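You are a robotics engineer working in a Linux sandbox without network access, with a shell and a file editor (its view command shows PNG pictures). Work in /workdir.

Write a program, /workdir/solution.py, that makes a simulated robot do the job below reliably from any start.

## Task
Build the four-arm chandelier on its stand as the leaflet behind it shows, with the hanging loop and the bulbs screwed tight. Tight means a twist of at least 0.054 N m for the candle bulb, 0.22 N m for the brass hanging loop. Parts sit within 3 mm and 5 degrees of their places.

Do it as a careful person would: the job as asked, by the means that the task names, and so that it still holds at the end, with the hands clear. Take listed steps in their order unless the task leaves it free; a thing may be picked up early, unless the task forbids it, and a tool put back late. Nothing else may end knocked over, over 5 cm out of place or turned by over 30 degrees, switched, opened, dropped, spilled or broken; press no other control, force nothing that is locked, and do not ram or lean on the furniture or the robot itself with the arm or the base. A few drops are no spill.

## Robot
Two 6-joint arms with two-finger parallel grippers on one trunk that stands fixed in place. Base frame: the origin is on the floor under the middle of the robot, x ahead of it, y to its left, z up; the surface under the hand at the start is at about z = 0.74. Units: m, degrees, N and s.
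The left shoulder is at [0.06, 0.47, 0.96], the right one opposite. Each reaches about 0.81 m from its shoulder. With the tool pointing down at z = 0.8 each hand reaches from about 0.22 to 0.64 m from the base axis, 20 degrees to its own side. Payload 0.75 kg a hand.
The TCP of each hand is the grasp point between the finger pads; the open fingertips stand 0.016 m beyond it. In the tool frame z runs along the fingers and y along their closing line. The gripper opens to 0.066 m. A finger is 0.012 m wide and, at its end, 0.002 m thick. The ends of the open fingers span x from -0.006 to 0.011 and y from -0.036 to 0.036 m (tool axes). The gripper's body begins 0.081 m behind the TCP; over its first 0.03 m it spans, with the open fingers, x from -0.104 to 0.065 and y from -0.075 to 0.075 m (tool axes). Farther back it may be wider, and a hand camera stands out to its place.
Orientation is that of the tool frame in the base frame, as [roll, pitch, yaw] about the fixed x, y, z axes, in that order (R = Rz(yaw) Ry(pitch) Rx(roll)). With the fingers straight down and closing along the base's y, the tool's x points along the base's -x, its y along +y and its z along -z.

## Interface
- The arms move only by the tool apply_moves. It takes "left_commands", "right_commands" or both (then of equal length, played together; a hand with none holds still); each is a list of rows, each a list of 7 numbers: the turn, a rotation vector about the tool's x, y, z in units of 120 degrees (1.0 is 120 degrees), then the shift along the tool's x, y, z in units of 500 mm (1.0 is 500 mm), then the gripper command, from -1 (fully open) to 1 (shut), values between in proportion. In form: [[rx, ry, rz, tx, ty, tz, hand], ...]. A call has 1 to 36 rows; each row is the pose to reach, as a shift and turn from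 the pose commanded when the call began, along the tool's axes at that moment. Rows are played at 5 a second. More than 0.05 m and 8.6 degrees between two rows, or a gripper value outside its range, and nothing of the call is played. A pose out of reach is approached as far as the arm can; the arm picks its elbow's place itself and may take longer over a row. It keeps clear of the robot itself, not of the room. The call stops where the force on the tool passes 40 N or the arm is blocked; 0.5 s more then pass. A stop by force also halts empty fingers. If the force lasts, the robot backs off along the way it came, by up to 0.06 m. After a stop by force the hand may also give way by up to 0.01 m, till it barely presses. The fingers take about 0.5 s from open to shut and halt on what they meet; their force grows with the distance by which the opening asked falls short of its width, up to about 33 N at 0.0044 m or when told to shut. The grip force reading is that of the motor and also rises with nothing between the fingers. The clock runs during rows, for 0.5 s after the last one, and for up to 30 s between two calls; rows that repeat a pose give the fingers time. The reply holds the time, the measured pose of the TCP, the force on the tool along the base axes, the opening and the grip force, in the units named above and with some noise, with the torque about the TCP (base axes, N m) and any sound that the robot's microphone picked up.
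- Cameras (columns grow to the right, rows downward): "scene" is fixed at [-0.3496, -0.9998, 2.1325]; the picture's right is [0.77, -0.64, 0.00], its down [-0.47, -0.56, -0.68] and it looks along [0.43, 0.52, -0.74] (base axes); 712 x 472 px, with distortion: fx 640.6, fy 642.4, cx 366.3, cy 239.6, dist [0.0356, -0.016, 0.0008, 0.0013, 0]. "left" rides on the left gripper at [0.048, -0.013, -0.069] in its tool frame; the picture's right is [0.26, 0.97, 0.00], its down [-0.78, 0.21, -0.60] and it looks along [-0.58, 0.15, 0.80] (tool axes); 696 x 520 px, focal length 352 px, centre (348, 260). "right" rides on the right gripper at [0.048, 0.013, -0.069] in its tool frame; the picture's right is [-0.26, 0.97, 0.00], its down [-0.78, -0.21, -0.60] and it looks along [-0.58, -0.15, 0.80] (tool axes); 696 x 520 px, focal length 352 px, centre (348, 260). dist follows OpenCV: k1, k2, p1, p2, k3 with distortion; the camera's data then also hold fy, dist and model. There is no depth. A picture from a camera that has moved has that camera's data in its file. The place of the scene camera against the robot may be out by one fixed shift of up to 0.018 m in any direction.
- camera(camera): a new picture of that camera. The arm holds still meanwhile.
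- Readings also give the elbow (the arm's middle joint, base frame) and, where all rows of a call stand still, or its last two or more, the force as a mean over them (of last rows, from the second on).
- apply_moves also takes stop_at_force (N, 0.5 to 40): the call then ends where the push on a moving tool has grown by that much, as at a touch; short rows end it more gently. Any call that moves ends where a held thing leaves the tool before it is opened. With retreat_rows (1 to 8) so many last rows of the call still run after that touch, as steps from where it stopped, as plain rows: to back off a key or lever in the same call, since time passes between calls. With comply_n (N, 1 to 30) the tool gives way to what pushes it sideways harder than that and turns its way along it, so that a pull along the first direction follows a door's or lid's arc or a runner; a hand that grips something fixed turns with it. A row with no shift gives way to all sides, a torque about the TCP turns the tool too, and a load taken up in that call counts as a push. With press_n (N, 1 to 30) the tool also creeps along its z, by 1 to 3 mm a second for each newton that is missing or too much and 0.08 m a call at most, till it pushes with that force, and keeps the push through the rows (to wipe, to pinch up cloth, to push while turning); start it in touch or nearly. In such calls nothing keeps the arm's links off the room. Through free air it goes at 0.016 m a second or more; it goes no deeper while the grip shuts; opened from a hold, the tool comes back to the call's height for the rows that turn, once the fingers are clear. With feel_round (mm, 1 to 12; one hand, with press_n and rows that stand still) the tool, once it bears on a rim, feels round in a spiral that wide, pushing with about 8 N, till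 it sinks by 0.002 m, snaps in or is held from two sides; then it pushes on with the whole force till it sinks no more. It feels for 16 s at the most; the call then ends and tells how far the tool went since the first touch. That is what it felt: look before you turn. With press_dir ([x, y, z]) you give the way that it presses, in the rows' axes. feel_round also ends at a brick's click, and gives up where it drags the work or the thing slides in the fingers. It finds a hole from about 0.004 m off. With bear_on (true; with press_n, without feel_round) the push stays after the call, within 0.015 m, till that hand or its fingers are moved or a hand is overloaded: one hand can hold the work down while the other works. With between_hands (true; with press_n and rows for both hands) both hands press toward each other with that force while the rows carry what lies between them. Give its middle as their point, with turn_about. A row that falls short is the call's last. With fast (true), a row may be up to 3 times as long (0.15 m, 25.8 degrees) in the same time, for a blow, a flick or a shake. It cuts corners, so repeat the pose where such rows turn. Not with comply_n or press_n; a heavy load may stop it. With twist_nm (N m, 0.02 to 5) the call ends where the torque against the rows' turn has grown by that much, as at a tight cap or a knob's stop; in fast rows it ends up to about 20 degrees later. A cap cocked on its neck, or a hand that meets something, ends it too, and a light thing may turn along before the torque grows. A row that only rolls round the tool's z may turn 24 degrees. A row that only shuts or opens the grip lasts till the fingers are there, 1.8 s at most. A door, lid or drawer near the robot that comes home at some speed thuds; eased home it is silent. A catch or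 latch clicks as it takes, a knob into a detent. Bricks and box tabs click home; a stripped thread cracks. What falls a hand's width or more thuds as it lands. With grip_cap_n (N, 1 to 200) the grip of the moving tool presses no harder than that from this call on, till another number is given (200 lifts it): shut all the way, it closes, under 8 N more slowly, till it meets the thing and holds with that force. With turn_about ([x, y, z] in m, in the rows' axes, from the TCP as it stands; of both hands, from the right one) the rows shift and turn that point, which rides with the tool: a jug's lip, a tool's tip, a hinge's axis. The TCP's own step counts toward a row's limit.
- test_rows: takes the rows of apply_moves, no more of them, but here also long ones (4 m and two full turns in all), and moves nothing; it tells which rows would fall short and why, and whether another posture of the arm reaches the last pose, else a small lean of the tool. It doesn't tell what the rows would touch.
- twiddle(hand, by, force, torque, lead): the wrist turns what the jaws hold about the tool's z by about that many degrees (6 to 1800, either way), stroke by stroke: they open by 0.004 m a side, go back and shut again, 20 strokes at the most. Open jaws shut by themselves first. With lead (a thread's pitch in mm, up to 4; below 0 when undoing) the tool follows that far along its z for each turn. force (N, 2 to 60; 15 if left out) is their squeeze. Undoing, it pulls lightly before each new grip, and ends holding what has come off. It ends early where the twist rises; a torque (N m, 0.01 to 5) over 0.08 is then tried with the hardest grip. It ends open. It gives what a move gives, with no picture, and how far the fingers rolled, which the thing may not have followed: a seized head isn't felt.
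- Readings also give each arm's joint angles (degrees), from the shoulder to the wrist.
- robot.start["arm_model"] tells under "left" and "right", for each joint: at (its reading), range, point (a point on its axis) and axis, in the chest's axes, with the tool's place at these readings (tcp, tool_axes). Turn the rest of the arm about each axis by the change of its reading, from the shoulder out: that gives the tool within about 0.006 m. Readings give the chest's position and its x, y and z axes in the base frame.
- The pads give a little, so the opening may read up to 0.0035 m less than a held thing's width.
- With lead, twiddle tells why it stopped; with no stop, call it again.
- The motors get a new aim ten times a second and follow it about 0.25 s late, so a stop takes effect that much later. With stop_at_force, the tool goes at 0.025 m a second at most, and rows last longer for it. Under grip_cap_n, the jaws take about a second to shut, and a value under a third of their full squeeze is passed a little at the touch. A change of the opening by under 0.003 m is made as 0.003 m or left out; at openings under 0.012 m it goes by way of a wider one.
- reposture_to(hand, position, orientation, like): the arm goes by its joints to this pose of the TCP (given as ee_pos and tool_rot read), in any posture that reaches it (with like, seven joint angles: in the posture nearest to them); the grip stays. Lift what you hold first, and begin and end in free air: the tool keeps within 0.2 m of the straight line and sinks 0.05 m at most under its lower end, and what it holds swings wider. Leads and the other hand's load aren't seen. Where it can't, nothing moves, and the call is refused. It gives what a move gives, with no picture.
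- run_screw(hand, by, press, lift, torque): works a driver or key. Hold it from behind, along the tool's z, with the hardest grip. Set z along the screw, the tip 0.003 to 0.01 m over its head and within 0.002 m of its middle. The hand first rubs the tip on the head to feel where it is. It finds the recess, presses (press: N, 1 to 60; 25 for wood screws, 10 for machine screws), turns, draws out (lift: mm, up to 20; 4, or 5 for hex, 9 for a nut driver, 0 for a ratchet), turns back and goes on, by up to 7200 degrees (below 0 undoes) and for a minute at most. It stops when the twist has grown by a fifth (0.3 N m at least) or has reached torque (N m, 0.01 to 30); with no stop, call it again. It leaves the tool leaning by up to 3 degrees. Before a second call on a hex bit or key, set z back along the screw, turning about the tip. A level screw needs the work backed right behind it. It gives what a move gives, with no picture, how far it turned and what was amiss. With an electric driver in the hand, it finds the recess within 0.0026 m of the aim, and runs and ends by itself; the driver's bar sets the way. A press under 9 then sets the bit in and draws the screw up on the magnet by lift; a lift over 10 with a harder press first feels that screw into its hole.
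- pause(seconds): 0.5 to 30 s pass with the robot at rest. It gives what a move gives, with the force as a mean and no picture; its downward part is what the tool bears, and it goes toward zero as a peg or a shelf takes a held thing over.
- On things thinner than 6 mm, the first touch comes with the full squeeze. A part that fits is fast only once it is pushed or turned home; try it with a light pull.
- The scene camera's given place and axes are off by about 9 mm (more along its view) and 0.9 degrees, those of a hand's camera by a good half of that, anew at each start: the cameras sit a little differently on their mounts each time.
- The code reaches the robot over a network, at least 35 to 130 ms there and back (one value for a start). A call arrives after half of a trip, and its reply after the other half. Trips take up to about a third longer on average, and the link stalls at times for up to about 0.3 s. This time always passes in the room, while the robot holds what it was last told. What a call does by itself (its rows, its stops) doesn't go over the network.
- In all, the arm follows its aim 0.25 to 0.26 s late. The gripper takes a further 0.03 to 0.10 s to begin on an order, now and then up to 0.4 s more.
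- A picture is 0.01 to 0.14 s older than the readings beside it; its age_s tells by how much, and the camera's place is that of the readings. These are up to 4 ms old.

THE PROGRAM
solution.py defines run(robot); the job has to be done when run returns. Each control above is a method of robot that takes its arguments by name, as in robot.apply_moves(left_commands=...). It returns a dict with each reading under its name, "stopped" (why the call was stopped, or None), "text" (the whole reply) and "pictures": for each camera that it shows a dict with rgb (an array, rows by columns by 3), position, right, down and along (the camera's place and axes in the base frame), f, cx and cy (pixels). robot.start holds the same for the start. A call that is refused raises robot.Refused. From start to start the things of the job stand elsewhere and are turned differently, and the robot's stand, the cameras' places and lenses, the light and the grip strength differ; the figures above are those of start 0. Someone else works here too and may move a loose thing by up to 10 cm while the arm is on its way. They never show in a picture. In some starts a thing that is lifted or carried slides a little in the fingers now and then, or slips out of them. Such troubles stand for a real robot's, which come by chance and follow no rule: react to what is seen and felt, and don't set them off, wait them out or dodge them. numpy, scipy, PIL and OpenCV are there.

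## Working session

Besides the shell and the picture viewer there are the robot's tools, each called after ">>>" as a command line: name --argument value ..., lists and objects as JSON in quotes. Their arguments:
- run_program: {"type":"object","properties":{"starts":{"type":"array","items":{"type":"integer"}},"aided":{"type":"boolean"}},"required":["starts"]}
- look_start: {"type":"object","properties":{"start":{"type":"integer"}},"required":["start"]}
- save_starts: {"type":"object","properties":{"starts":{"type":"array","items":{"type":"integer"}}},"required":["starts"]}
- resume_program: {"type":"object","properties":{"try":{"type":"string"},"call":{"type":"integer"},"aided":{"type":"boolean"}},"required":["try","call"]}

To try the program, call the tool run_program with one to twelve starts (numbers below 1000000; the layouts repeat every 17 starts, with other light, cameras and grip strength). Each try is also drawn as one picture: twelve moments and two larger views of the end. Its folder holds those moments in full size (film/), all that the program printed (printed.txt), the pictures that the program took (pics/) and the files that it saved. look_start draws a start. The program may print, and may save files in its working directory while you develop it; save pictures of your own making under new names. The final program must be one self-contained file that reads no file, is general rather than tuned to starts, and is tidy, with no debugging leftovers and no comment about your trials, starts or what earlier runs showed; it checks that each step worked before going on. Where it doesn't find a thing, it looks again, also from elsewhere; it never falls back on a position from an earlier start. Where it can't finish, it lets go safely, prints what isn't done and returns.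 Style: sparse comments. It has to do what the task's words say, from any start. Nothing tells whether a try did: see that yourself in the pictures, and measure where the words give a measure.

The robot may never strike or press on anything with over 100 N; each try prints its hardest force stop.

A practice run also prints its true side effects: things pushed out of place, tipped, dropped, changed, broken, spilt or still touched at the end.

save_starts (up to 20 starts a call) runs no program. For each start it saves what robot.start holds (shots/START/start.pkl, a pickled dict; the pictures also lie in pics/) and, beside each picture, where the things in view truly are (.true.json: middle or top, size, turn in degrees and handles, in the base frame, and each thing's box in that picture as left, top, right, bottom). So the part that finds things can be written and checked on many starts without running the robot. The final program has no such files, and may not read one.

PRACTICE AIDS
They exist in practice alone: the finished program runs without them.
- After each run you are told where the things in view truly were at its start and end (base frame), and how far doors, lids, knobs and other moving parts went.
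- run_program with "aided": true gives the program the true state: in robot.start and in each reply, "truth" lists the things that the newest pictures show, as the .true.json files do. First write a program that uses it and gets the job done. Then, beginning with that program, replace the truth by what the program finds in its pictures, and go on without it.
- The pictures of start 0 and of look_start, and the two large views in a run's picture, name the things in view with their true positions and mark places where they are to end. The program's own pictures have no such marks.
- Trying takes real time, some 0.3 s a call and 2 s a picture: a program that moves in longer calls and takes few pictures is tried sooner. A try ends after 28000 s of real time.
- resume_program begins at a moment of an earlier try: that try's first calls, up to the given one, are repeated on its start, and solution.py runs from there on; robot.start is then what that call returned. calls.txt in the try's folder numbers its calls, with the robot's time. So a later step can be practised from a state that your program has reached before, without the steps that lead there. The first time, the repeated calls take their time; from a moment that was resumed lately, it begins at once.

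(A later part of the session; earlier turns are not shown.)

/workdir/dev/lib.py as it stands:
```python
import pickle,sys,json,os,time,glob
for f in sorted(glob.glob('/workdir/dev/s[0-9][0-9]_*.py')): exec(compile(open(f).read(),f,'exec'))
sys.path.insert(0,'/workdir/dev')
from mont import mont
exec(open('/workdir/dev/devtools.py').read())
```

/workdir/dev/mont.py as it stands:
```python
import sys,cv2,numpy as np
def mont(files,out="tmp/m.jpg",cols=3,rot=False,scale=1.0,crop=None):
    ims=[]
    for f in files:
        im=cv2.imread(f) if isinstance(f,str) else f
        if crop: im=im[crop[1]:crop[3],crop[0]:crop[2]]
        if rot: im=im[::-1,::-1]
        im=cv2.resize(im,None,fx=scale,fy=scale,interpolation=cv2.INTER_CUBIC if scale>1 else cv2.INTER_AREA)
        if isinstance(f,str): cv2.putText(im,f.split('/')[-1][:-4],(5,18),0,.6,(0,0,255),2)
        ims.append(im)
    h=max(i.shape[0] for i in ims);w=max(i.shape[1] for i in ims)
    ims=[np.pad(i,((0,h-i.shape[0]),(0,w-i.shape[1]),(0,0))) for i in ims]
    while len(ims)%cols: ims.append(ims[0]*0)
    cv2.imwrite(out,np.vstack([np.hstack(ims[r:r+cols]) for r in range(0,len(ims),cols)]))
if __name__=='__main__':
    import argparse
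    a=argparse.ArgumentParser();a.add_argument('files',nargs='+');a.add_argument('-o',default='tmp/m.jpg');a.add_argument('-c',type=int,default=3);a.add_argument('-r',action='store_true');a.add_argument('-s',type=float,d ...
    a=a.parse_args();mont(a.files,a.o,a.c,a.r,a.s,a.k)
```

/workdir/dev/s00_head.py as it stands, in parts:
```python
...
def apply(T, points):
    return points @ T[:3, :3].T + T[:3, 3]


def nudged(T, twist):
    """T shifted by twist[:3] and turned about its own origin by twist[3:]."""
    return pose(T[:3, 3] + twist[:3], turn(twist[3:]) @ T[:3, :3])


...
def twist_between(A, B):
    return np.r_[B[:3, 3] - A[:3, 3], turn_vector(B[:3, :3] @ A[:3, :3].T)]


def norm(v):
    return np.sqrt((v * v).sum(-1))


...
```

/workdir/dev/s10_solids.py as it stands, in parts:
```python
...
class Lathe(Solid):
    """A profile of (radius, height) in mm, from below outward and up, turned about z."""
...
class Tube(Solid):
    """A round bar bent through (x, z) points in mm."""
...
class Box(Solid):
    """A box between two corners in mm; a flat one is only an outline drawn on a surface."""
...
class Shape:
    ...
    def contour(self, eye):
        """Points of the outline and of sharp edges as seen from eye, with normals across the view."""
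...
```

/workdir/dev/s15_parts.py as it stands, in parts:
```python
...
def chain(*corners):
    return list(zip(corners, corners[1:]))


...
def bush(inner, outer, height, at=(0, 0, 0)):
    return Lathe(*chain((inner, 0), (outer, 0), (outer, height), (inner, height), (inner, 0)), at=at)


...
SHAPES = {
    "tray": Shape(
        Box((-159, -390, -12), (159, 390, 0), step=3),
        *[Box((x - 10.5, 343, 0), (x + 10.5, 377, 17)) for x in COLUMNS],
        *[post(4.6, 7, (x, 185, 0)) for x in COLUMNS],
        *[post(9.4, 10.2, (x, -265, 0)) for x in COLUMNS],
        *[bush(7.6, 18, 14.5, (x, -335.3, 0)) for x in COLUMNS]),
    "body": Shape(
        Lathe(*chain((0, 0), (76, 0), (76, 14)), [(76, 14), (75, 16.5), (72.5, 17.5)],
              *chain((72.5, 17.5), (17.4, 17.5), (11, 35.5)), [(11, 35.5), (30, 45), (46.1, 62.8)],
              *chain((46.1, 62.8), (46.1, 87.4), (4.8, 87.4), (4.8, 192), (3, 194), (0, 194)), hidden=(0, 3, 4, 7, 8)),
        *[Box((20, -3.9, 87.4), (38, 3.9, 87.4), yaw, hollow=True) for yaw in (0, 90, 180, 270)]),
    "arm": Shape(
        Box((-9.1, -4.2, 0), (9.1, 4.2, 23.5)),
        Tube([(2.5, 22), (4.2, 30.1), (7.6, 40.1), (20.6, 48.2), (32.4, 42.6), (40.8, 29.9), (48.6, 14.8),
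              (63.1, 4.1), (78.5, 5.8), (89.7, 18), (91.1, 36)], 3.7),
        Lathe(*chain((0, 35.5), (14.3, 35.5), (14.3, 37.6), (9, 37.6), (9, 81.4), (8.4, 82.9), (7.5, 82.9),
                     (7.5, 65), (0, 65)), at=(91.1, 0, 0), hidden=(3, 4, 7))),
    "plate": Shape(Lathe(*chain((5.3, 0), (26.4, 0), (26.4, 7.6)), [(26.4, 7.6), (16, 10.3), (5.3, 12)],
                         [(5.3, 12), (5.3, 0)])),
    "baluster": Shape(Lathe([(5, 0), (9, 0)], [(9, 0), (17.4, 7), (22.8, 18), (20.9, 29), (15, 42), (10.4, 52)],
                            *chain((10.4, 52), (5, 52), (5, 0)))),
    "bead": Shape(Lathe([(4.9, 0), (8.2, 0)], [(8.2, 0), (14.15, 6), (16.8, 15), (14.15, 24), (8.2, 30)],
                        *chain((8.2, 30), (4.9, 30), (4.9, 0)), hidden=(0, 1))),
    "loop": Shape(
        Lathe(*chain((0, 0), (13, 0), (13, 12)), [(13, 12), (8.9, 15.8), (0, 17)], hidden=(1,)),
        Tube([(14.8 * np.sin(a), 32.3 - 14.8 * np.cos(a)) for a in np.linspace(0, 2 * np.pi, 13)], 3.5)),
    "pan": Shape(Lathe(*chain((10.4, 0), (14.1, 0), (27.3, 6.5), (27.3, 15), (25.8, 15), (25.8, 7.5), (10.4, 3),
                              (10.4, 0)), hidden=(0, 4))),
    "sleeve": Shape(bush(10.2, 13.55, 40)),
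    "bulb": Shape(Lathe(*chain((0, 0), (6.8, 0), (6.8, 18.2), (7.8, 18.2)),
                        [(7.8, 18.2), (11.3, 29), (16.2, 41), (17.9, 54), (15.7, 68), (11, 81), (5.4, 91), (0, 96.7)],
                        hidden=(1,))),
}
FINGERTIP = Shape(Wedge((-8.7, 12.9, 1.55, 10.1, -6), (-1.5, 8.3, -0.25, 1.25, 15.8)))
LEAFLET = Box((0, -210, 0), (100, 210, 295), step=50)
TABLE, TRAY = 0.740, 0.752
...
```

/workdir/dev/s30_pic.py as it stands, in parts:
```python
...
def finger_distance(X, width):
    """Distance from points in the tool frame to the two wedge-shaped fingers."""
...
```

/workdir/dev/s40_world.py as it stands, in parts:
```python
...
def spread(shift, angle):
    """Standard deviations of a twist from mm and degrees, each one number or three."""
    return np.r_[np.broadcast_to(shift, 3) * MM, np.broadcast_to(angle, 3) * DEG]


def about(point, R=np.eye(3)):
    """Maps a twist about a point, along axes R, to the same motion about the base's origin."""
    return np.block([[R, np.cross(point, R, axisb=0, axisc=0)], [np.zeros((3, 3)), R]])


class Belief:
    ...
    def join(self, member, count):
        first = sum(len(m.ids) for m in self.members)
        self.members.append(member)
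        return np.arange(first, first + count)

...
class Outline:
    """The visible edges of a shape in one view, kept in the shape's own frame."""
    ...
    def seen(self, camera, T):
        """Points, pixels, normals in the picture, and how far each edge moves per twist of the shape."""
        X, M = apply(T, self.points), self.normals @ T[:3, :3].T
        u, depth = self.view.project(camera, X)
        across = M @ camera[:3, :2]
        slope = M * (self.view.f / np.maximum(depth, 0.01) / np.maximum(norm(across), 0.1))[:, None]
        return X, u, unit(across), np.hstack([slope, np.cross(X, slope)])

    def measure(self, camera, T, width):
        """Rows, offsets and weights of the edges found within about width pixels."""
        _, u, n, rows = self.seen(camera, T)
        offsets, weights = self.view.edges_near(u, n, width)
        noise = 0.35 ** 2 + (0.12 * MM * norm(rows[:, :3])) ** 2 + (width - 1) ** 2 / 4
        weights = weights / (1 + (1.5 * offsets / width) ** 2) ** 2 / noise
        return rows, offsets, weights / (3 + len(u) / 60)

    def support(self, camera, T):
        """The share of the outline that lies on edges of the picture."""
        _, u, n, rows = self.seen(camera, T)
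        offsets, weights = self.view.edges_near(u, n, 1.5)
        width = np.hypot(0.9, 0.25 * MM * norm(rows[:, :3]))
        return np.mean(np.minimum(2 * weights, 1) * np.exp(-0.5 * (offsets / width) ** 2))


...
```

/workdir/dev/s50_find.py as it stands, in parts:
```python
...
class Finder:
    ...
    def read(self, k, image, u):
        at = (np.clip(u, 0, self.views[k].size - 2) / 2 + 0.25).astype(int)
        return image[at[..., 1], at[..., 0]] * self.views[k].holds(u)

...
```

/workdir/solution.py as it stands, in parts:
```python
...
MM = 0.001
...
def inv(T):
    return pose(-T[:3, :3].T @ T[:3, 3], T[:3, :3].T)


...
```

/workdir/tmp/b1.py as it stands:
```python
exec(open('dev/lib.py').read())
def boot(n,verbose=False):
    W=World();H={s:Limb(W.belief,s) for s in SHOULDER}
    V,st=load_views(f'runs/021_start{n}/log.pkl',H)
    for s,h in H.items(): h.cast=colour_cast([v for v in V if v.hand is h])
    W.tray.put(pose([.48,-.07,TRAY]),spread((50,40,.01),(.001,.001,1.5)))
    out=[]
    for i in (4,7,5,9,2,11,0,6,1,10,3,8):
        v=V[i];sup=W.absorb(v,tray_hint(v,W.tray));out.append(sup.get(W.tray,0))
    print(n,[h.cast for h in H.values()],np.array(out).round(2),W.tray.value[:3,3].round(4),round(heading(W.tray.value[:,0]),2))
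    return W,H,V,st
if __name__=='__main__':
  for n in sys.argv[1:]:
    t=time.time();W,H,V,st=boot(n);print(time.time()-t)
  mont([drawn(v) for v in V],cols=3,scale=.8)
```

```bash
cd /workdir; cat > dev/fit.py <<'E'
exec(open('/workdir/dev/lib.py').read())
import re
T={
'pan':'Shape(Lathe(*chain((<h=9.9>, 0), (14.1, 0), (<R=27.3>, <zo=6.5>), (<R>, 15), (<r=25>, 15), (<r>, <zi=7>), (<h>, <t=2>), (<h>, 0)), hidden=(0,)))',
'plate':'Shape(Lathe(*chain((<h=5.3>, 0), (<R=26.4>, 0), (<R>, <z=7.6>)), [(<R>, <z>), (16, <m=10.3>), (<h>, 12)], [(<h>, 12), (<h>, 0)]))',
'baluster':'Shape(Lathe([(<h=5>, 0), (9, 0)], [(9, 0), (<a=18.2>, 7), (<b=23.6>, 18), (<c=21.5>, 29), (<d=15.3>, 42), (<e=10.4>, 52)], *chain((<e>, 52), (<h>, 52), (<h>, 0))))',
'bead':'Shape(Lathe([(<h=4.9>, 0), (<e=8.2>, 0)], [(<e>, 0), (<a=14.15>, 6), (<b=16.8>, 15), (<a>, 24), (<e>, 30)], *chain((<e>, 30), (<h>, 30), (<h>, 0)), hidden=(0, 1)))',
'sleeve':'Shape(bush(<r=10.2>, <R=13.55>, <H=40>))',
'bulb':'Shape(Lathe(*chain((0, 0), (<s=6.8>, 0), (<s>, <z=18.2>), (<n=7.8>, <z>)), [(<n>, <z>), (<a=11.3>, 29), (<b=16.2>, 41), (<c=17.9>, 54), (<d=15.7>, 68), (<e=11>, 81), (<f=5.4>, 91), (0, <H=96.7>)], hidden=(1,)))',
'loop':'Shape(Lathe(*chain((0, 0), (<R=13>, 0), (<R>, <z=12>)), [(<R>, <z>), (8.9, <m=15.8>), (0, 17)], hidden=(1,)), Tube([(<a=14.8> * np.sin(a), <c=32.3> - <a> * np.cos(a)) for a in np.linspace(0, 2 * np.pi, 13)], <t=3.5>))',
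'arm':'Shape(Box((-<x=9.1>, -<y=4.2>, 0), (<x>, <y>, <z=23.5>)), Tube([(<k0=2.5>, 22), (<k1=4.2>, 30.1), (<k2=7.6>, 40.1), (20.6, <k3=48.2>), (32.4, <k4=42.6>), (<k5=40.8>, 29.9), (<k6=48.6>, 14.8), (63.1, <k7=4.1>), (78.5, <k8=5.8>), (<k9=89.7>, 18), (<X=91.1>, 36)], <t=3.7>), Lathe(*chain((0, <c0=35.5>), (<C=14.3>, <c0>), (<C>, <c1=37.6>), (<S=9>, <c1>), (<S>, <s1=81.4>), (<s2=8.4>, <top=82.9>), (<h=7.5>, <top>), (<h>, 65), (0, 65)), at=(<X>, 0, 0), hidden=(3, 4, 7)))',
'body':'Shape(Lathe(*chain((0, 0), (<B=76>, 0), (<B>, <b0=14>)), [(<B>, <b0>), (<B> - 1, <b1=17.5> - 1), (<B> - 3.5, <b1>)], *chain((<B> - 3.5, <b1>), (17.4, <b1>), (<n=11>, 35.5)), [(<n>, 35.5), (30, <u=45>), (<R=46.1>, <z0=62.8>)], *chain((<R>, <z0>), (<R>, <z=87.4>), (<s=4.8>, <z>), (<s>, <top=194> - 2), (3, <top>), (0, <top>)), hidden=(0, 3, 4, 7, 8)), *[Box((<x0=20>, -<y=3.9>, <z>), (<x1=38>, <y>, <z>), yaw, hollow=True) for yaw in (0, 90, 180, 270)])'}
def text(k,P): return re.sub(r'<(\w+)(=[-\d.]+)?>',lambda m:repr(P[m[1]]),T[k])
class FV(Picture):
    def __init__(s,f):
        super().__init__({**f,'rgb':cv2.imdecode(f['rgb'],1)});s.fr=f
    def camera(s): return s.fr['camera']
    def fingers(s):
        back=inv(s.fr['tool']);return lambda X:finger_distance(apply(back,X),s.fr['width'])-.8*MM
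class O:
    def __init__(s,k,T): s.shape=SHAPES[k];s.T=T
    def pose(s): return s.T
    def middle(s): return apply(s.T,s.shape.middle)
kind=sys.argv[1];P={m[1]:float(m[2][1:]) for m in re.finditer(r'<(\w+)(=[-\d.]+)>',T[kind])};P0=dict(P);names=list(P)
obs=[]
for fn in sys.argv[2:]:
    for f in pickle.load(open(fn,'rb')):
        v=None
        for i,(k,X,s) in enumerate(f['things']):
            d=norm(apply(X,SHAPES[k].middle)-f['camera'][:3,3])
            if k==kind and s>.45 and d<.42: obs.append((d,f,i,X))
obs.sort(key=lambda o:o[0]);obs=obs[:45]+obs[45::max(1,len(obs[45:])//35)]
obs=[dict(v=FV(f),T=X,T0=X,d=d,others=[O(k,Y) for j,(k,Y,_) in enumerate(f['things']) if j!=i]) for d,f,i,X in obs]
print(len(obs),'obs; depths',[round(float(o['d']),2) for o in obs[::8]])
for width in (3,2.5,2,1.5,1.3,1.3):
    sh=eval(text(kind,P));alt=[eval(text(kind,{**P,n:P[n]+.05})) for n in names];n=len(names)
    A=np.eye(n)/.7**2;a=A@np.array([P0[m]-P[m] for m in names]);sup=[]
    for o in obs:
        v=o['v'];e=Outline(v,sh,o['T'],o['others']);o['e']=e;o['B']=None
        if len(e)<15: continue
        rows,off,w=e.measure(v.camera(),o['T'],width);sup.append(e.support(v.camera(),o['T']))
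        eye=apply(inv(o['T']),v.camera()[:3,3]);D=[]
        for s2 in alt:
            X2,N2=s2.contour(eye);k=cKDTree(np.c_[X2,N2*MM]).query(np.c_[e.points,e.normals*MM])[1]
            D.append(np.clip(((X2[k]-e.points)*e.normals).sum(1)/.05,-1.5*MM,1.5*MM)*norm(rows[:,:3]))
        J=np.c_[rows@about(o['T'][:3,3]),np.transpose(D)];H=J.T@(J*w[:,None]);b=J.T@(w*off)
        pr=np.diag(spread(1,1.5)**-2);H[:6,:6]+=pr;b[:6]-=pr@twist_between(o['T0'],o['T'])
        Hi=np.linalg.inv(H[:6,:6]);A+=H[6:,6:]-H[6:,:6]@Hi@H[:6,6:];a+=b[6:]-H[6:,:6]@Hi@b[:6];o['B']=Hi,b[:6],H[:6,6:]
    x=np.linalg.solve(A,a)
    for o in obs:
        if o['B']: o['T']=nudged(o['T'],o['B'][0]@(o['B'][1]-o['B'][2]@x))
    P={m:float(P[m]+d) for m,d in zip(names,x)}
    if width in(3,1.3): print(width,'support',np.mean(sup).round(3),np.mean(sup[:20]).round(3))
print(kind,' '.join(f'{m} {P0[m]}->{P[m]:.2f}±{s:.2f}' for m,s in zip(names,np.sqrt(np.diag(np.linalg.inv(A))))))
print(text(kind,{m:round(v,1) for m,v in P.items()}))
ims=[]
for o in obs[:48:8]:
    u=o['e'].seen(o['v'].camera(),o['T'])[1]
    if not len(u): continue
    c=(u.min(0)+u.max(0))/2;sc=400/(np.ptp(u,axis=0).max()+16);M=np.array([[-sc,0,200+sc*c[0]],[0,-sc,200+sc*c[1]]])
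    im=cv2.warpAffine((255*(o['v'].rgb[:,:,::-1]/255.)**.7).astype(np.uint8),M,(400,400),flags=cv2.INTER_CUBIC)
    for p in u@M[:,:2].T+M[:,2]: cv2.circle(im,tuple((p*8).astype(int).tolist()),6,(255,0,255),-1,cv2.LINE_AA,3)
    ims.append(im)
mont(ims,f'tmp/fit_{kind}.jpg',cols=6,scale=.8)
E
export OMP_NUM_THREADS=1 OPENBLAS_NUM_THREADS=1; for k in pan plate baluster bead sleeve bulb loop; do echo $k; done | xargs -P2 -I{} sh -c 'python dev/fit.py {} tmp/frames_*.pkl > tmp/fit_{}.txt 2>&1'; cat tmp/fit_*.txt; python dev/mont.py tmp/fit_{pan,plate,baluster,bead,sleeve,bulb,loop}.jpg -c 1
```

```text
51 obs; depths [0.08, 0.08, 0.17, 0.3, 0.33, 0.35, 0.4]
3 support 0.681 0.617
1.3 support 0.85 0.772
1.3 support 0.847 0.755
baluster h 5.0->5.03±0.03 a 18.2->17.36±0.14 b 23.6->22.65±0.04 c 21.5->21.20±0.04 d 15.3->15.27±0.05 e 10.4->10.43±0.03
Shape(Lathe([(5.0, 0), (9, 0)], [(9, 0), (17.4, 7), (22.7, 18), (21.2, 29), (15.3, 42), (10.4, 52)], *chain((10.4, 52), (5.0, 52), (5.0, 0))))
51 obs; depths [0.09, 0.09, 0.31, 0.35, 0.37, 0.38, 0.42]
3 support 0.899 0.869
1.3 support 0.917 0.908
1.3 support 0.916 0.904
bead h 4.9->4.97±0.02 e 8.2->8.21±0.18 a 14.15->14.05±0.03 b 16.8->16.85±0.03
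Shape(Lathe([(5.0, 0), (8.2, 0)], [(8.2, 0), (14.1, 6), (16.9, 15), (14.1, 24), (8.2, 30)], *chain((8.2, 30), (5.0, 30), (5.0, 0)), hidden=(0, 1)))
97 obs; depths [0.1, 0.16, 0.26, 0.32, 0.34, 0.35, 0.36, 0.37, 0.38, 0.38, 0.39, 0.4, 0.42]
3 support 0.926 0.866
1.3 support 0.936 0.875
1.3 support 0.936 0.873
bulb s 6.8->6.52±0.07 z 18.2->18.40±0.20 n 7.8->7.93±0.08 a 11.3->11.43±0.09 b 16.2->16.28±0.06 c 17.9->17.79±0.03 d 15.7->15.63±0.04 e 11.0->11.01±0.08 f 5.4->5.30±0.14 H 96.7->96.86±0.22
Shape(Lathe(*chain((0, 0), (6.5, 0), (6.5, 18.4), (7.9, 18.4)), [(7.9, 18.4), (11.4, 29), (16.3, 41), (17.8, 54), (15.6, 68), (11.0, 81), (5.3, 91), (0, 96.9)], hidden=(1,)))
34 obs; depths [0.16, 0.34, 0.38, 0.39, 0.39]
3 support 0.833 0.834
1.3 support 0.857 0.858
1.3 support 0.866 0.867
loop R 13.0->13.06±0.04 z 12.0->13.19±0.24 m 15.8->17.38±0.19 a 14.8->14.81±0.03 c 32.3->32.27±0.12 t 3.5->3.60±0.02
Shape(Lathe(*chain((0, 0), (13.1, 0), (13.1, 13.2)), [(13.1, 13.2), (8.9, 17.4), (0, 17)], hidden=(1,)), Tube([(14.8 * np.sin(a), 32.3 - 14.8 * np.cos(a)) for a in np.linspace(0, 2 * np.pi, 13)], 3.6))
88 obs; depths [0.1, 0.12, 0.17, 0.19, 0.23, 0.28, 0.33, 0.36, 0.38, 0.4, 0.41]
3 support 0.624 0.582
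1.3 support 0.747 0.764
1.3 support 0.748 0.763
pan h 9.9->10.04±0.03 R 27.3->26.95±0.03 zo 6.5->6.44±0.05 r 25.0->25.37±0.02 zi 7.0->6.60±0.05 t 2.0->1.83±0.07
Shape(Lathe(*chain((10.0, 0), (14.1, 0), (26.9, 6.4), (26.9, 15), (25.4, 15), (25.4, 6.6), (10.0, 1.8), (10.0, 0)), hidden=(0,)))
75 obs; depths [0.09, 0.09, 0.15, 0.19, 0.2, 0.21, 0.22, 0.33, 0.36, 0.4]
3 support 0.828 0.846
1.3 support 0.849 0.866
1.3 support 0.85 0.861
plate h 5.3->5.28±0.02 R 26.4->26.36±0.03 z 7.6->7.49±0.06 m 10.3->10.30±0.70
Shape(Lathe(*chain((5.3, 0), (26.4, 0), (26.4, 7.5)), [(26.4, 7.5), (16, 10.3), (5.3, 12)], [(5.3, 12), (5.3, 0)]))
76 obs; depths [0.1, 0.17, 0.26, 0.34, 0.37, 0.38, 0.39, 0.4, 0.41, 0.42]
3 support 0.857 0.818
1.3 support 0.872 0.833
1.3 support 0.872 0.829
sleeve r 10.2->10.12±0.02 R 13.55->13.56±0.02 H 40.0->39.91±0.10
Shape(bush(10.1, 13.6, 39.9))
```

View /workdir/tmp/m.jpg

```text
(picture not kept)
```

```bash
cd /workdir; export OMP_NUM_THREADS=1 OPENBLAS_NUM_THREADS=1; for k in arm body; do echo $k; done | xargs -P2 -I{} sh -c 'python dev/fit.py {} tmp/frames_*.pkl > tmp/fit_{}.txt 2>&1'; cat tmp/fit_{arm,body}.txt | grep -v ^Shape; python dev/mont.py tmp/fit_{arm,body}.jpg -c 1
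```

```text
89 obs; depths [0.1, 0.11, 0.11, 0.12, 0.16, 0.16, 0.19, 0.27, 0.34, 0.36, 0.39, 0.41]
3 support 0.743 0.693
1.3 support 0.817 0.77
1.3 support 0.819 0.769
arm x 9.1->9.00±0.05 y 4.2->4.18±0.03 z 23.5->23.25±0.11 k0 2.5->3.96±0.19 k1 4.2->4.44±0.09 k2 7.6->8.03±0.10 k3 48.2->48.45±0.13 k4 42.6->42.81±0.14 k5 40.8->40.98±0.09 k6 48.6->48.63±0.13 k7 4.1->4.17±0.17 k8 5.8->5.99±0.18 k9 89.7->89.56±0.12 X 91.1->91.16±0.08 t 3.7->3.84±0.01 c0 35.5->36.49±0.15 C 14.3->14.16±0.02 c1 37.6->38.40±0.13 S 9.0->9.19±0.02 s1 81.4->79.72±0.28 s2 8.4->8.08±0.09 top 82.9->83.46±0.12 h 7.5->7.49±0.02
97 obs; depths [0.11, 0.15, 0.17, 0.19, 0.19, 0.2, 0.21, 0.21, 0.27, 0.3, 0.32, 0.36, 0.38]
3 support 0.873 0.865
1.3 support 0.901 0.899
1.3 support 0.901 0.898
body B 76.0->75.98±0.04 b0 14.0->13.99±0.06 b1 17.5->17.67±0.06 n 11.0->11.04±0.59 u 45.0->45.53±0.10 R 46.1->46.11±0.03 z0 62.8->62.68±0.10 z 87.4->87.32±0.10 s 4.8->4.92±0.02 top 194.0->192.65±0.13 x0 20.0->20.03±0.04 y 3.9->4.05±0.02 x1 38.0->38.11±0.04
```

View /workdir/tmp/m.jpg

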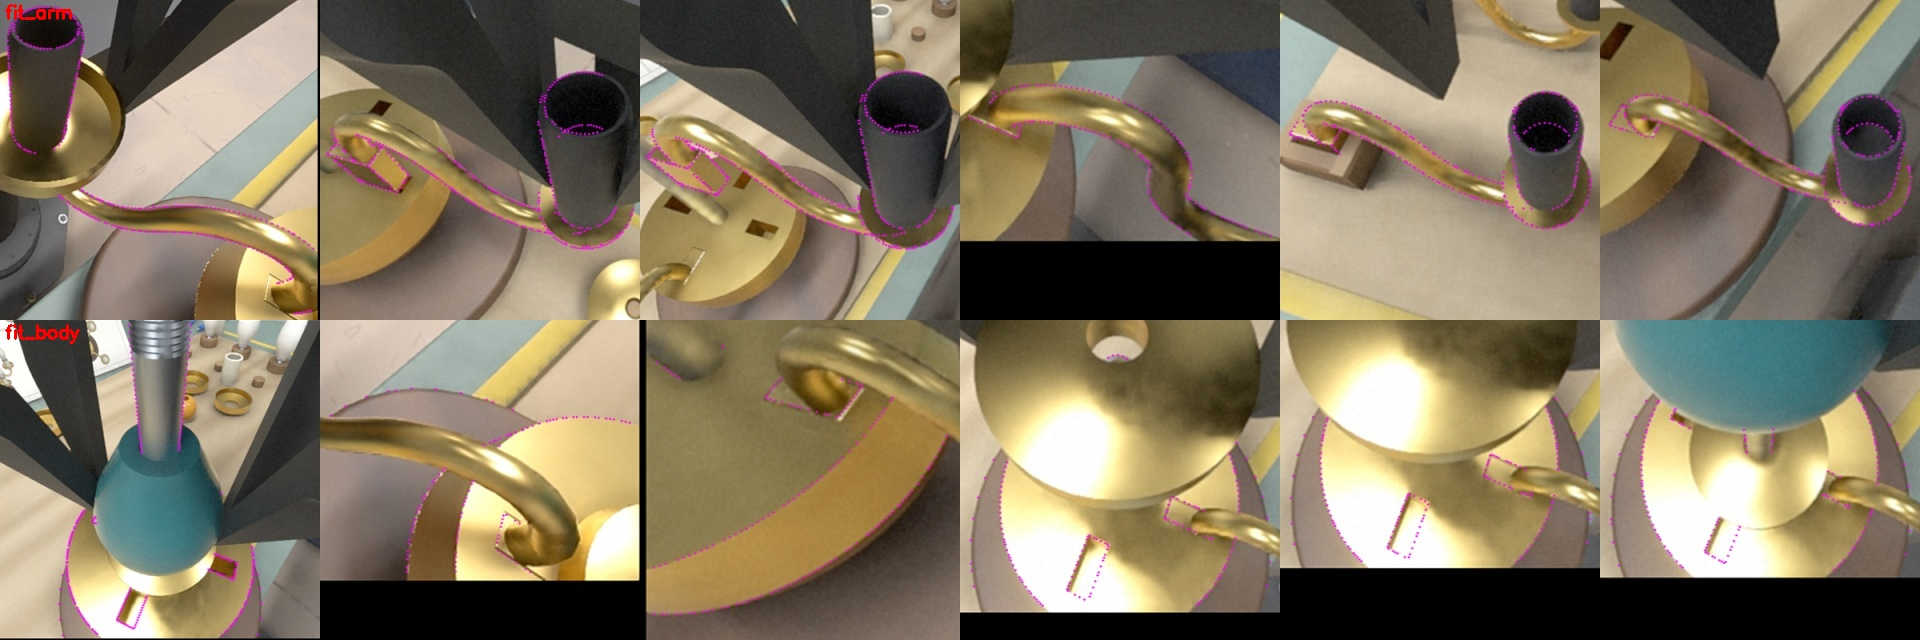

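```bash
cd /workdir; python - <<'E'
s=open('dev/s15_parts.py').read()
a=s.index('    "body": Shape(');b=s.index('}\nFINGERTIP')
s=s[:a]+'''    "body": Shape(
        Lathe(*chain((0, 0), (76, 0), (76, 14)), [(76, 14), (75, 16.7), (72.5, 17.7)],
              *chain((72.5, 17.7), (17.4, 17.7), (11, 35.5)), [(11, 35.5), (30, 45.5), (46.1, 62.7)],
              *chain((46.1, 62.7), (46.1, 87.3), (4.9, 87.3), (4.9, 191), (3, 193), (0, 193)), hidden=(0, 3, 4, 7, 8)),
        *[Box((20, -4.05, 87.3), (38.1, 4.05, 87.3), yaw, hollow=True) for yaw in (0, 90, 180, 270)]),
    "arm": Shape(
        Box((-9, -4.2, 0), (9, 4.2, 23.3)),
        Tube([(3.9, 22), (4.5, 30.1), (8, 40.1), (20.6, 48.4), (32.4, 42.8), (41, 29.9), (48.6, 14.8),
              (63.1, 4.2), (78.5, 6), (89.6, 18), (91.1, 37)], 3.8),
        Lathe(*chain((0, 36.5), (14.2, 36.5), (14.2, 38.4), (9.2, 38.4), (9.2, 80), (8.2, 83.4), (7.5, 83.4),
                     (7.5, 65), (0, 65)), at=(91.1, 0, 0), hidden=(3, 4, 7))),
    "plate": Shape(Lathe(*chain((5.3, 0), (26.4, 0), (26.4, 7.5)), [(26.4, 7.5), (16, 10.3), (5.3, 12)],
                         [(5.3, 12), (5.3, 0)])),
    "baluster": Shape(Lathe([(5, 0), (9, 0)], [(9, 0), (17.4, 7), (22.8, 18), (21.2, 29), (15.3, 42), (10.4, 52)],
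                            *chain((10.4, 52), (5, 52), (5, 0)))),
    "bead": Shape(Lathe([(5, 0), (8.2, 0)], [(8.2, 0), (14.1, 6), (16.85, 15), (14.1, 24), (8.2, 30)],
                        *chain((8.2, 30), (5, 30), (5, 0)), hidden=(0, 1))),
    "loop": Shape(
        Lathe(*chain((0, 0), (13.1, 0), (13.1, 13)), [(13.1, 13), (8.9, 16.7), (0, 18)], hidden=(1,)),
        Tube([(14.8 * np.sin(a), 32.3 - 14.8 * np.cos(a)) for a in np.linspace(0, 2 * np.pi, 13)], 3.6)),
    "pan": Shape(Lathe(*chain((10, 0), (14.1, 0), (27, 6.4), (27, 15), (25.4, 15), (25.4, 6.6), (10, 1.8), (10, 0)),
                       hidden=(0,))),
    "sleeve": Shape(bush(10.1, 13.55, 40)),
    "bulb": Shape(Lathe(*chain((0, 0), (6.6, 0), (6.6, 18.4), (7.9, 18.4)),
                        [(7.9, 18.4), (11.4, 29), (16.3, 41), (17.8, 54), (15.6, 68), (11, 81), (5.3, 91), (0, 96.8)],
                        hidden=(1,))),
'''+s[b:]
open('dev/s15_parts.py','w').write(s)
E
export OMP_NUM_THREADS=1 OPENBLAS_NUM_THREADS=1; (D=1 python tmp/b5.py 0 1 2 3 4 5 > tmp/o1.txt 2>&1 &  D=1 python tmp/b5.py 6 7 9 13 14 15 > tmp/o2.txt 2>&1; wait); cat tmp/o1.txt tmp/o2.txt | grep -E "bod0|'plate', 'pan'\) 0.62" | tr -d "'," | cut -c1-260
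```

```text
   (plate pan) 0.62 [(pan 0.79 1 477 -242) (pan 0.79 3 402 -241) (pan 0.78 1 553 -26) (pla 0.74 2 328 128) (pan 0.72 3 297 -259) (pla 0.68 1 553 -26) (pla 0.56 8 478 -243) (pla 0.53 13 403 -240) (pan 0.35 1 327 128)]
   bod0.77 arm0.73 arm0.72 arm0.72 arm0.71 pla0.74 bal0.62 bea0.71 loo0.66 pan0.79 pan0.79 pan0.78 pan0.72 sle0.80 sle0.78 sle0.77 sle0.76 bul0.86 bul0.83 bul0.83 bul0.83
   (plate pan) 0.62 [(pla 0.74 1 333 85) (pan 0.74 3 483 -286) (pan 0.73 3 328 -131) (pan 0.69 4 561 -246) (pan 0.56 2 383 -226) (pla 0.51 9 562 -246) (pla 0.44 4 484 -287) (pla 0.43 9 328 -132) (pan 0.4 3 333 84) (pan 0.31 33 607 317)]
   bod0.56 arm0.75[6mm 2/1] arm0.73 arm0.71 arm0.65[6mm 2/1] pla0.74 bal0.51 bea0.63 loo0.63 pan0.74[6mm 3/0] pan0.73 pan0.69 pan0.56[6mm 173/0] sle0.80 sle0.73 sle0.63 sle0.55 bul0.80 bul0.78 bul0.73 bul0.69
   (plate pan) 0.62 [(pan 0.88 1 396 -477) (pan 0.88 0 584 -242) (pan 0.85 1 681 -256) (pla 0.83 0 410 103) (pla 0.79 0 681 -256) (pan 0.79 2 393 -165) (pla 0.75 2 584 -242) (pla 0.55 2 396 -478) (pan 0.39 11 411 105) (pan 0.38 27 714 360)]
   bod0.75 arm0.77 arm0.76 arm0.75 arm0.69 pla0.83 bal0.77 bea0.69 loo0.76 pan0.88 pan0.88 pan0.85 pan0.79 sle0.79 sle0.79 sle0.75 sle0.66 bul0.91 bul0.90 bul0.87 bul0.82
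   (plate pan) 0.62 [(pan 0.79 2 454 -474) (pan 0.79 1 576 -220) (pan 0.79 1 436 -183) (pan 0.72 3 317 30) (pla 0.65 5 327 132) (pla 0.63 11 574 -220) (pla 0.56 1 437 -184) (pla 0.5 0 455 -474) (pan 0.32 1 326 132)]
   bod0.61 arm0.65 arm0.61 arm0.59 arm0.59 pla0.65 bal0.65 bea0.69 loo0.64 pan0.79 pan0.79 pan0.79 pan0.72 sle0.84 sle0.82 sle0.78 sle0.74 bul0.90 bul0.89 bul0.86 bul0.86
   (plate pan) 0.62 [(pan 0.79 1 593 -243) (pla 0.76 1 593 -243) (pan 0.74 3 301 -236) (pan 0.72 4 317 5) (pla 0.63 33 276 -145) (pla 0.6 10 289 90) (pan 0.54 34 280 -144) (pla 0.47 4 317 6) (pan 0.35 3 287 90)]
   bod0.74 arm0.70 arm0.65 arm0.64 arm0.63 pla0.63[234mm 33/0] bal0.75 bea0.65 loo0.73 pan0.79 pan0.74 pan0.72 pan MISSING sle0.86 sle0.82 sle0.73 sle0.68 bul0.87 bul0.82 bul0.80 bul0.76
   (plate pan) 0.62 [(pan 0.81 1 575 -235) (pan 0.75 2 479 -237) (pan 0.73 2 404 -238) (pla 0.71 3 344 -48) (pan 0.68 4 287 -476) (pla 0.68 2 575 -235) (pla 0.55 6 287 -475) (pla 0.5 6 480 -238) (pan 0.43 9 344 -47)]
   bod0.56 arm0.60 arm0.60[6mm 1/1] arm0.58[7mm 2/1] arm0.57 pla0.71 bal0.43 bea0.60 loo0.63 pan0.81 pan0.75 pan0.73 pan0.68[5mm 4/0] sle0.79 sle0.77 sle0.76 sle0.66 bul0.87 bul0.84 bul0.82 bul0.77
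   (plate pan) 0.62 [(pan 0.8 2 561 -234) (pan 0.76 2 318 -88) (pan 0.75 3 434 -295) (pan 0.72 2 292 -270) (pla 0.67 2 435 -295) (pla 0.67 1 561 -234) (pla 0.61 19 268 -174) (pla 0.55 8 318 -88)]
   bod0.56 arm0.68 arm0.61[6mm 1/1] arm0.57 arm0.51[7mm 1/1] pla0.61 bal0.55 bea0.55 loo0.59 pan0.80 pan0.76 pan0.75 pan0.72 sle0.78 sle0.77 sle0.74 sle0.75 bul0.85 bul0.83 bul0.80 bul0.77
   (plate pan) 0.62 [(pan 0.8 2 317 -218) (pla 0.79 21 276 39) (pan 0.77 2 436 -244) (pan 0.76 2 568 -180) (pan 0.73 0 358 -53) (pla 0.56 13 566 -179) (pla 0.51 9 438 -244) (pla 0.47 5 317 -221) (pan 0.31 3 273 38)]
   bod0.74 arm0.76 arm0.75 arm0.75 arm0.64 pla0.79 bal0.62 bea0.71 loo0.76 pan0.80 pan0.77 pan0.76 pan0.73 sle0.83 sle0.75 sle0.72 sle0.67 bul0.86 bul0.85 bul0.85 bul0.73(88)
   (plate pan) 0.62 [(pan 0.83 1 440 -251) (pan 0.83 0 582 -227) (pan 0.79 2 417 -167) (pan 0.79 2 672 -172) (pla 0.7 20 376 68) (pla 0.68 0 672 -172) (pla 0.53 12 584 -228) (pla 0.5 3 441 -252)]
   bod0.60 arm0.66 arm0.66 arm0.57 arm0.52 pla0.70 bal0.60 bea0.70 loo0.70 pan0.83 pan0.83 pan0.79 pan0.79 sle0.84[6mm 0/0] sle0.77 sle0.72[6mm 1/0] sle0.73[5mm 90/90] bul0.89 bul0.88 bul0.88 bul0.79
   (plate pan) 0.62 [(pla 0.82 25 281 114) (pan 0.77 2 587 -200) (pan 0.74 5 300 -109) (pan 0.67 2 331 -229) (pan 0.65 11 290 -23) (pla 0.6 12 585 -200) (pla 0.41 5 300 -111) (pla 0.41 9 290 -22) (pan 0.32 13 280 115)]
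   bod0.66 arm0.80 arm0.80 arm0.77 arm0.77 pla0.82 bal0.67 bea0.78 loo0.65 pan0.77 pan0.74 pan0.67 pan0.65[3mm 11/0] sle0.75 sle0.72 sle0.69 sle0.68 bul0.84 bul0.83 bul0.80 bul0.78
   (plate pan) 0.62 [(pan 0.8 2 381 -173) (pla 0.77 21 276 88) (pan 0.73 1 492 -483) (pan 0.68 1 598 -186) (pan 0.66 5 282 -124) (pla 0.62 11 596 -187) (pla 0.61 2 493 -484) (pla 0.51 12 283 -125) (pan 0.32 34 599 364)]
   bod0.75 arm0.78 arm0.72 arm0.72 arm0.71 pla0.77 bal0.63 bea0.78 loo0.71 pan0.80 pan0.73 pan0.68 pan0.66 sle0.85 sle0.83 sle0.70 sle0.67 bul0.86 bul0.86 bul0.85 bul0.82
   (plate pan) 0.62 [(pan 0.83 0 567 -183) (pla 0.8 1 343 93) (pan 0.79 4 340 -119) (pan 0.77 2 409 -235) (pan 0.68 1 484 -235) (pla 0.67 1 567 -183) (pla 0.55 6 487 -237) (pla 0.46 2 410 -233) (pan 0.38 10 343 91)]
   bod0.65 arm0.67 arm0.62 arm0.58 arm0.57 pla0.80 bal0.55 bea0.56 loo0.63 pan0.83 pan0.79 pan0.77 pan0.68 sle0.85 sle0.83 sle0.82 sle0.64 bul0.82 bul0.82 bul0.81 bul0.79
```

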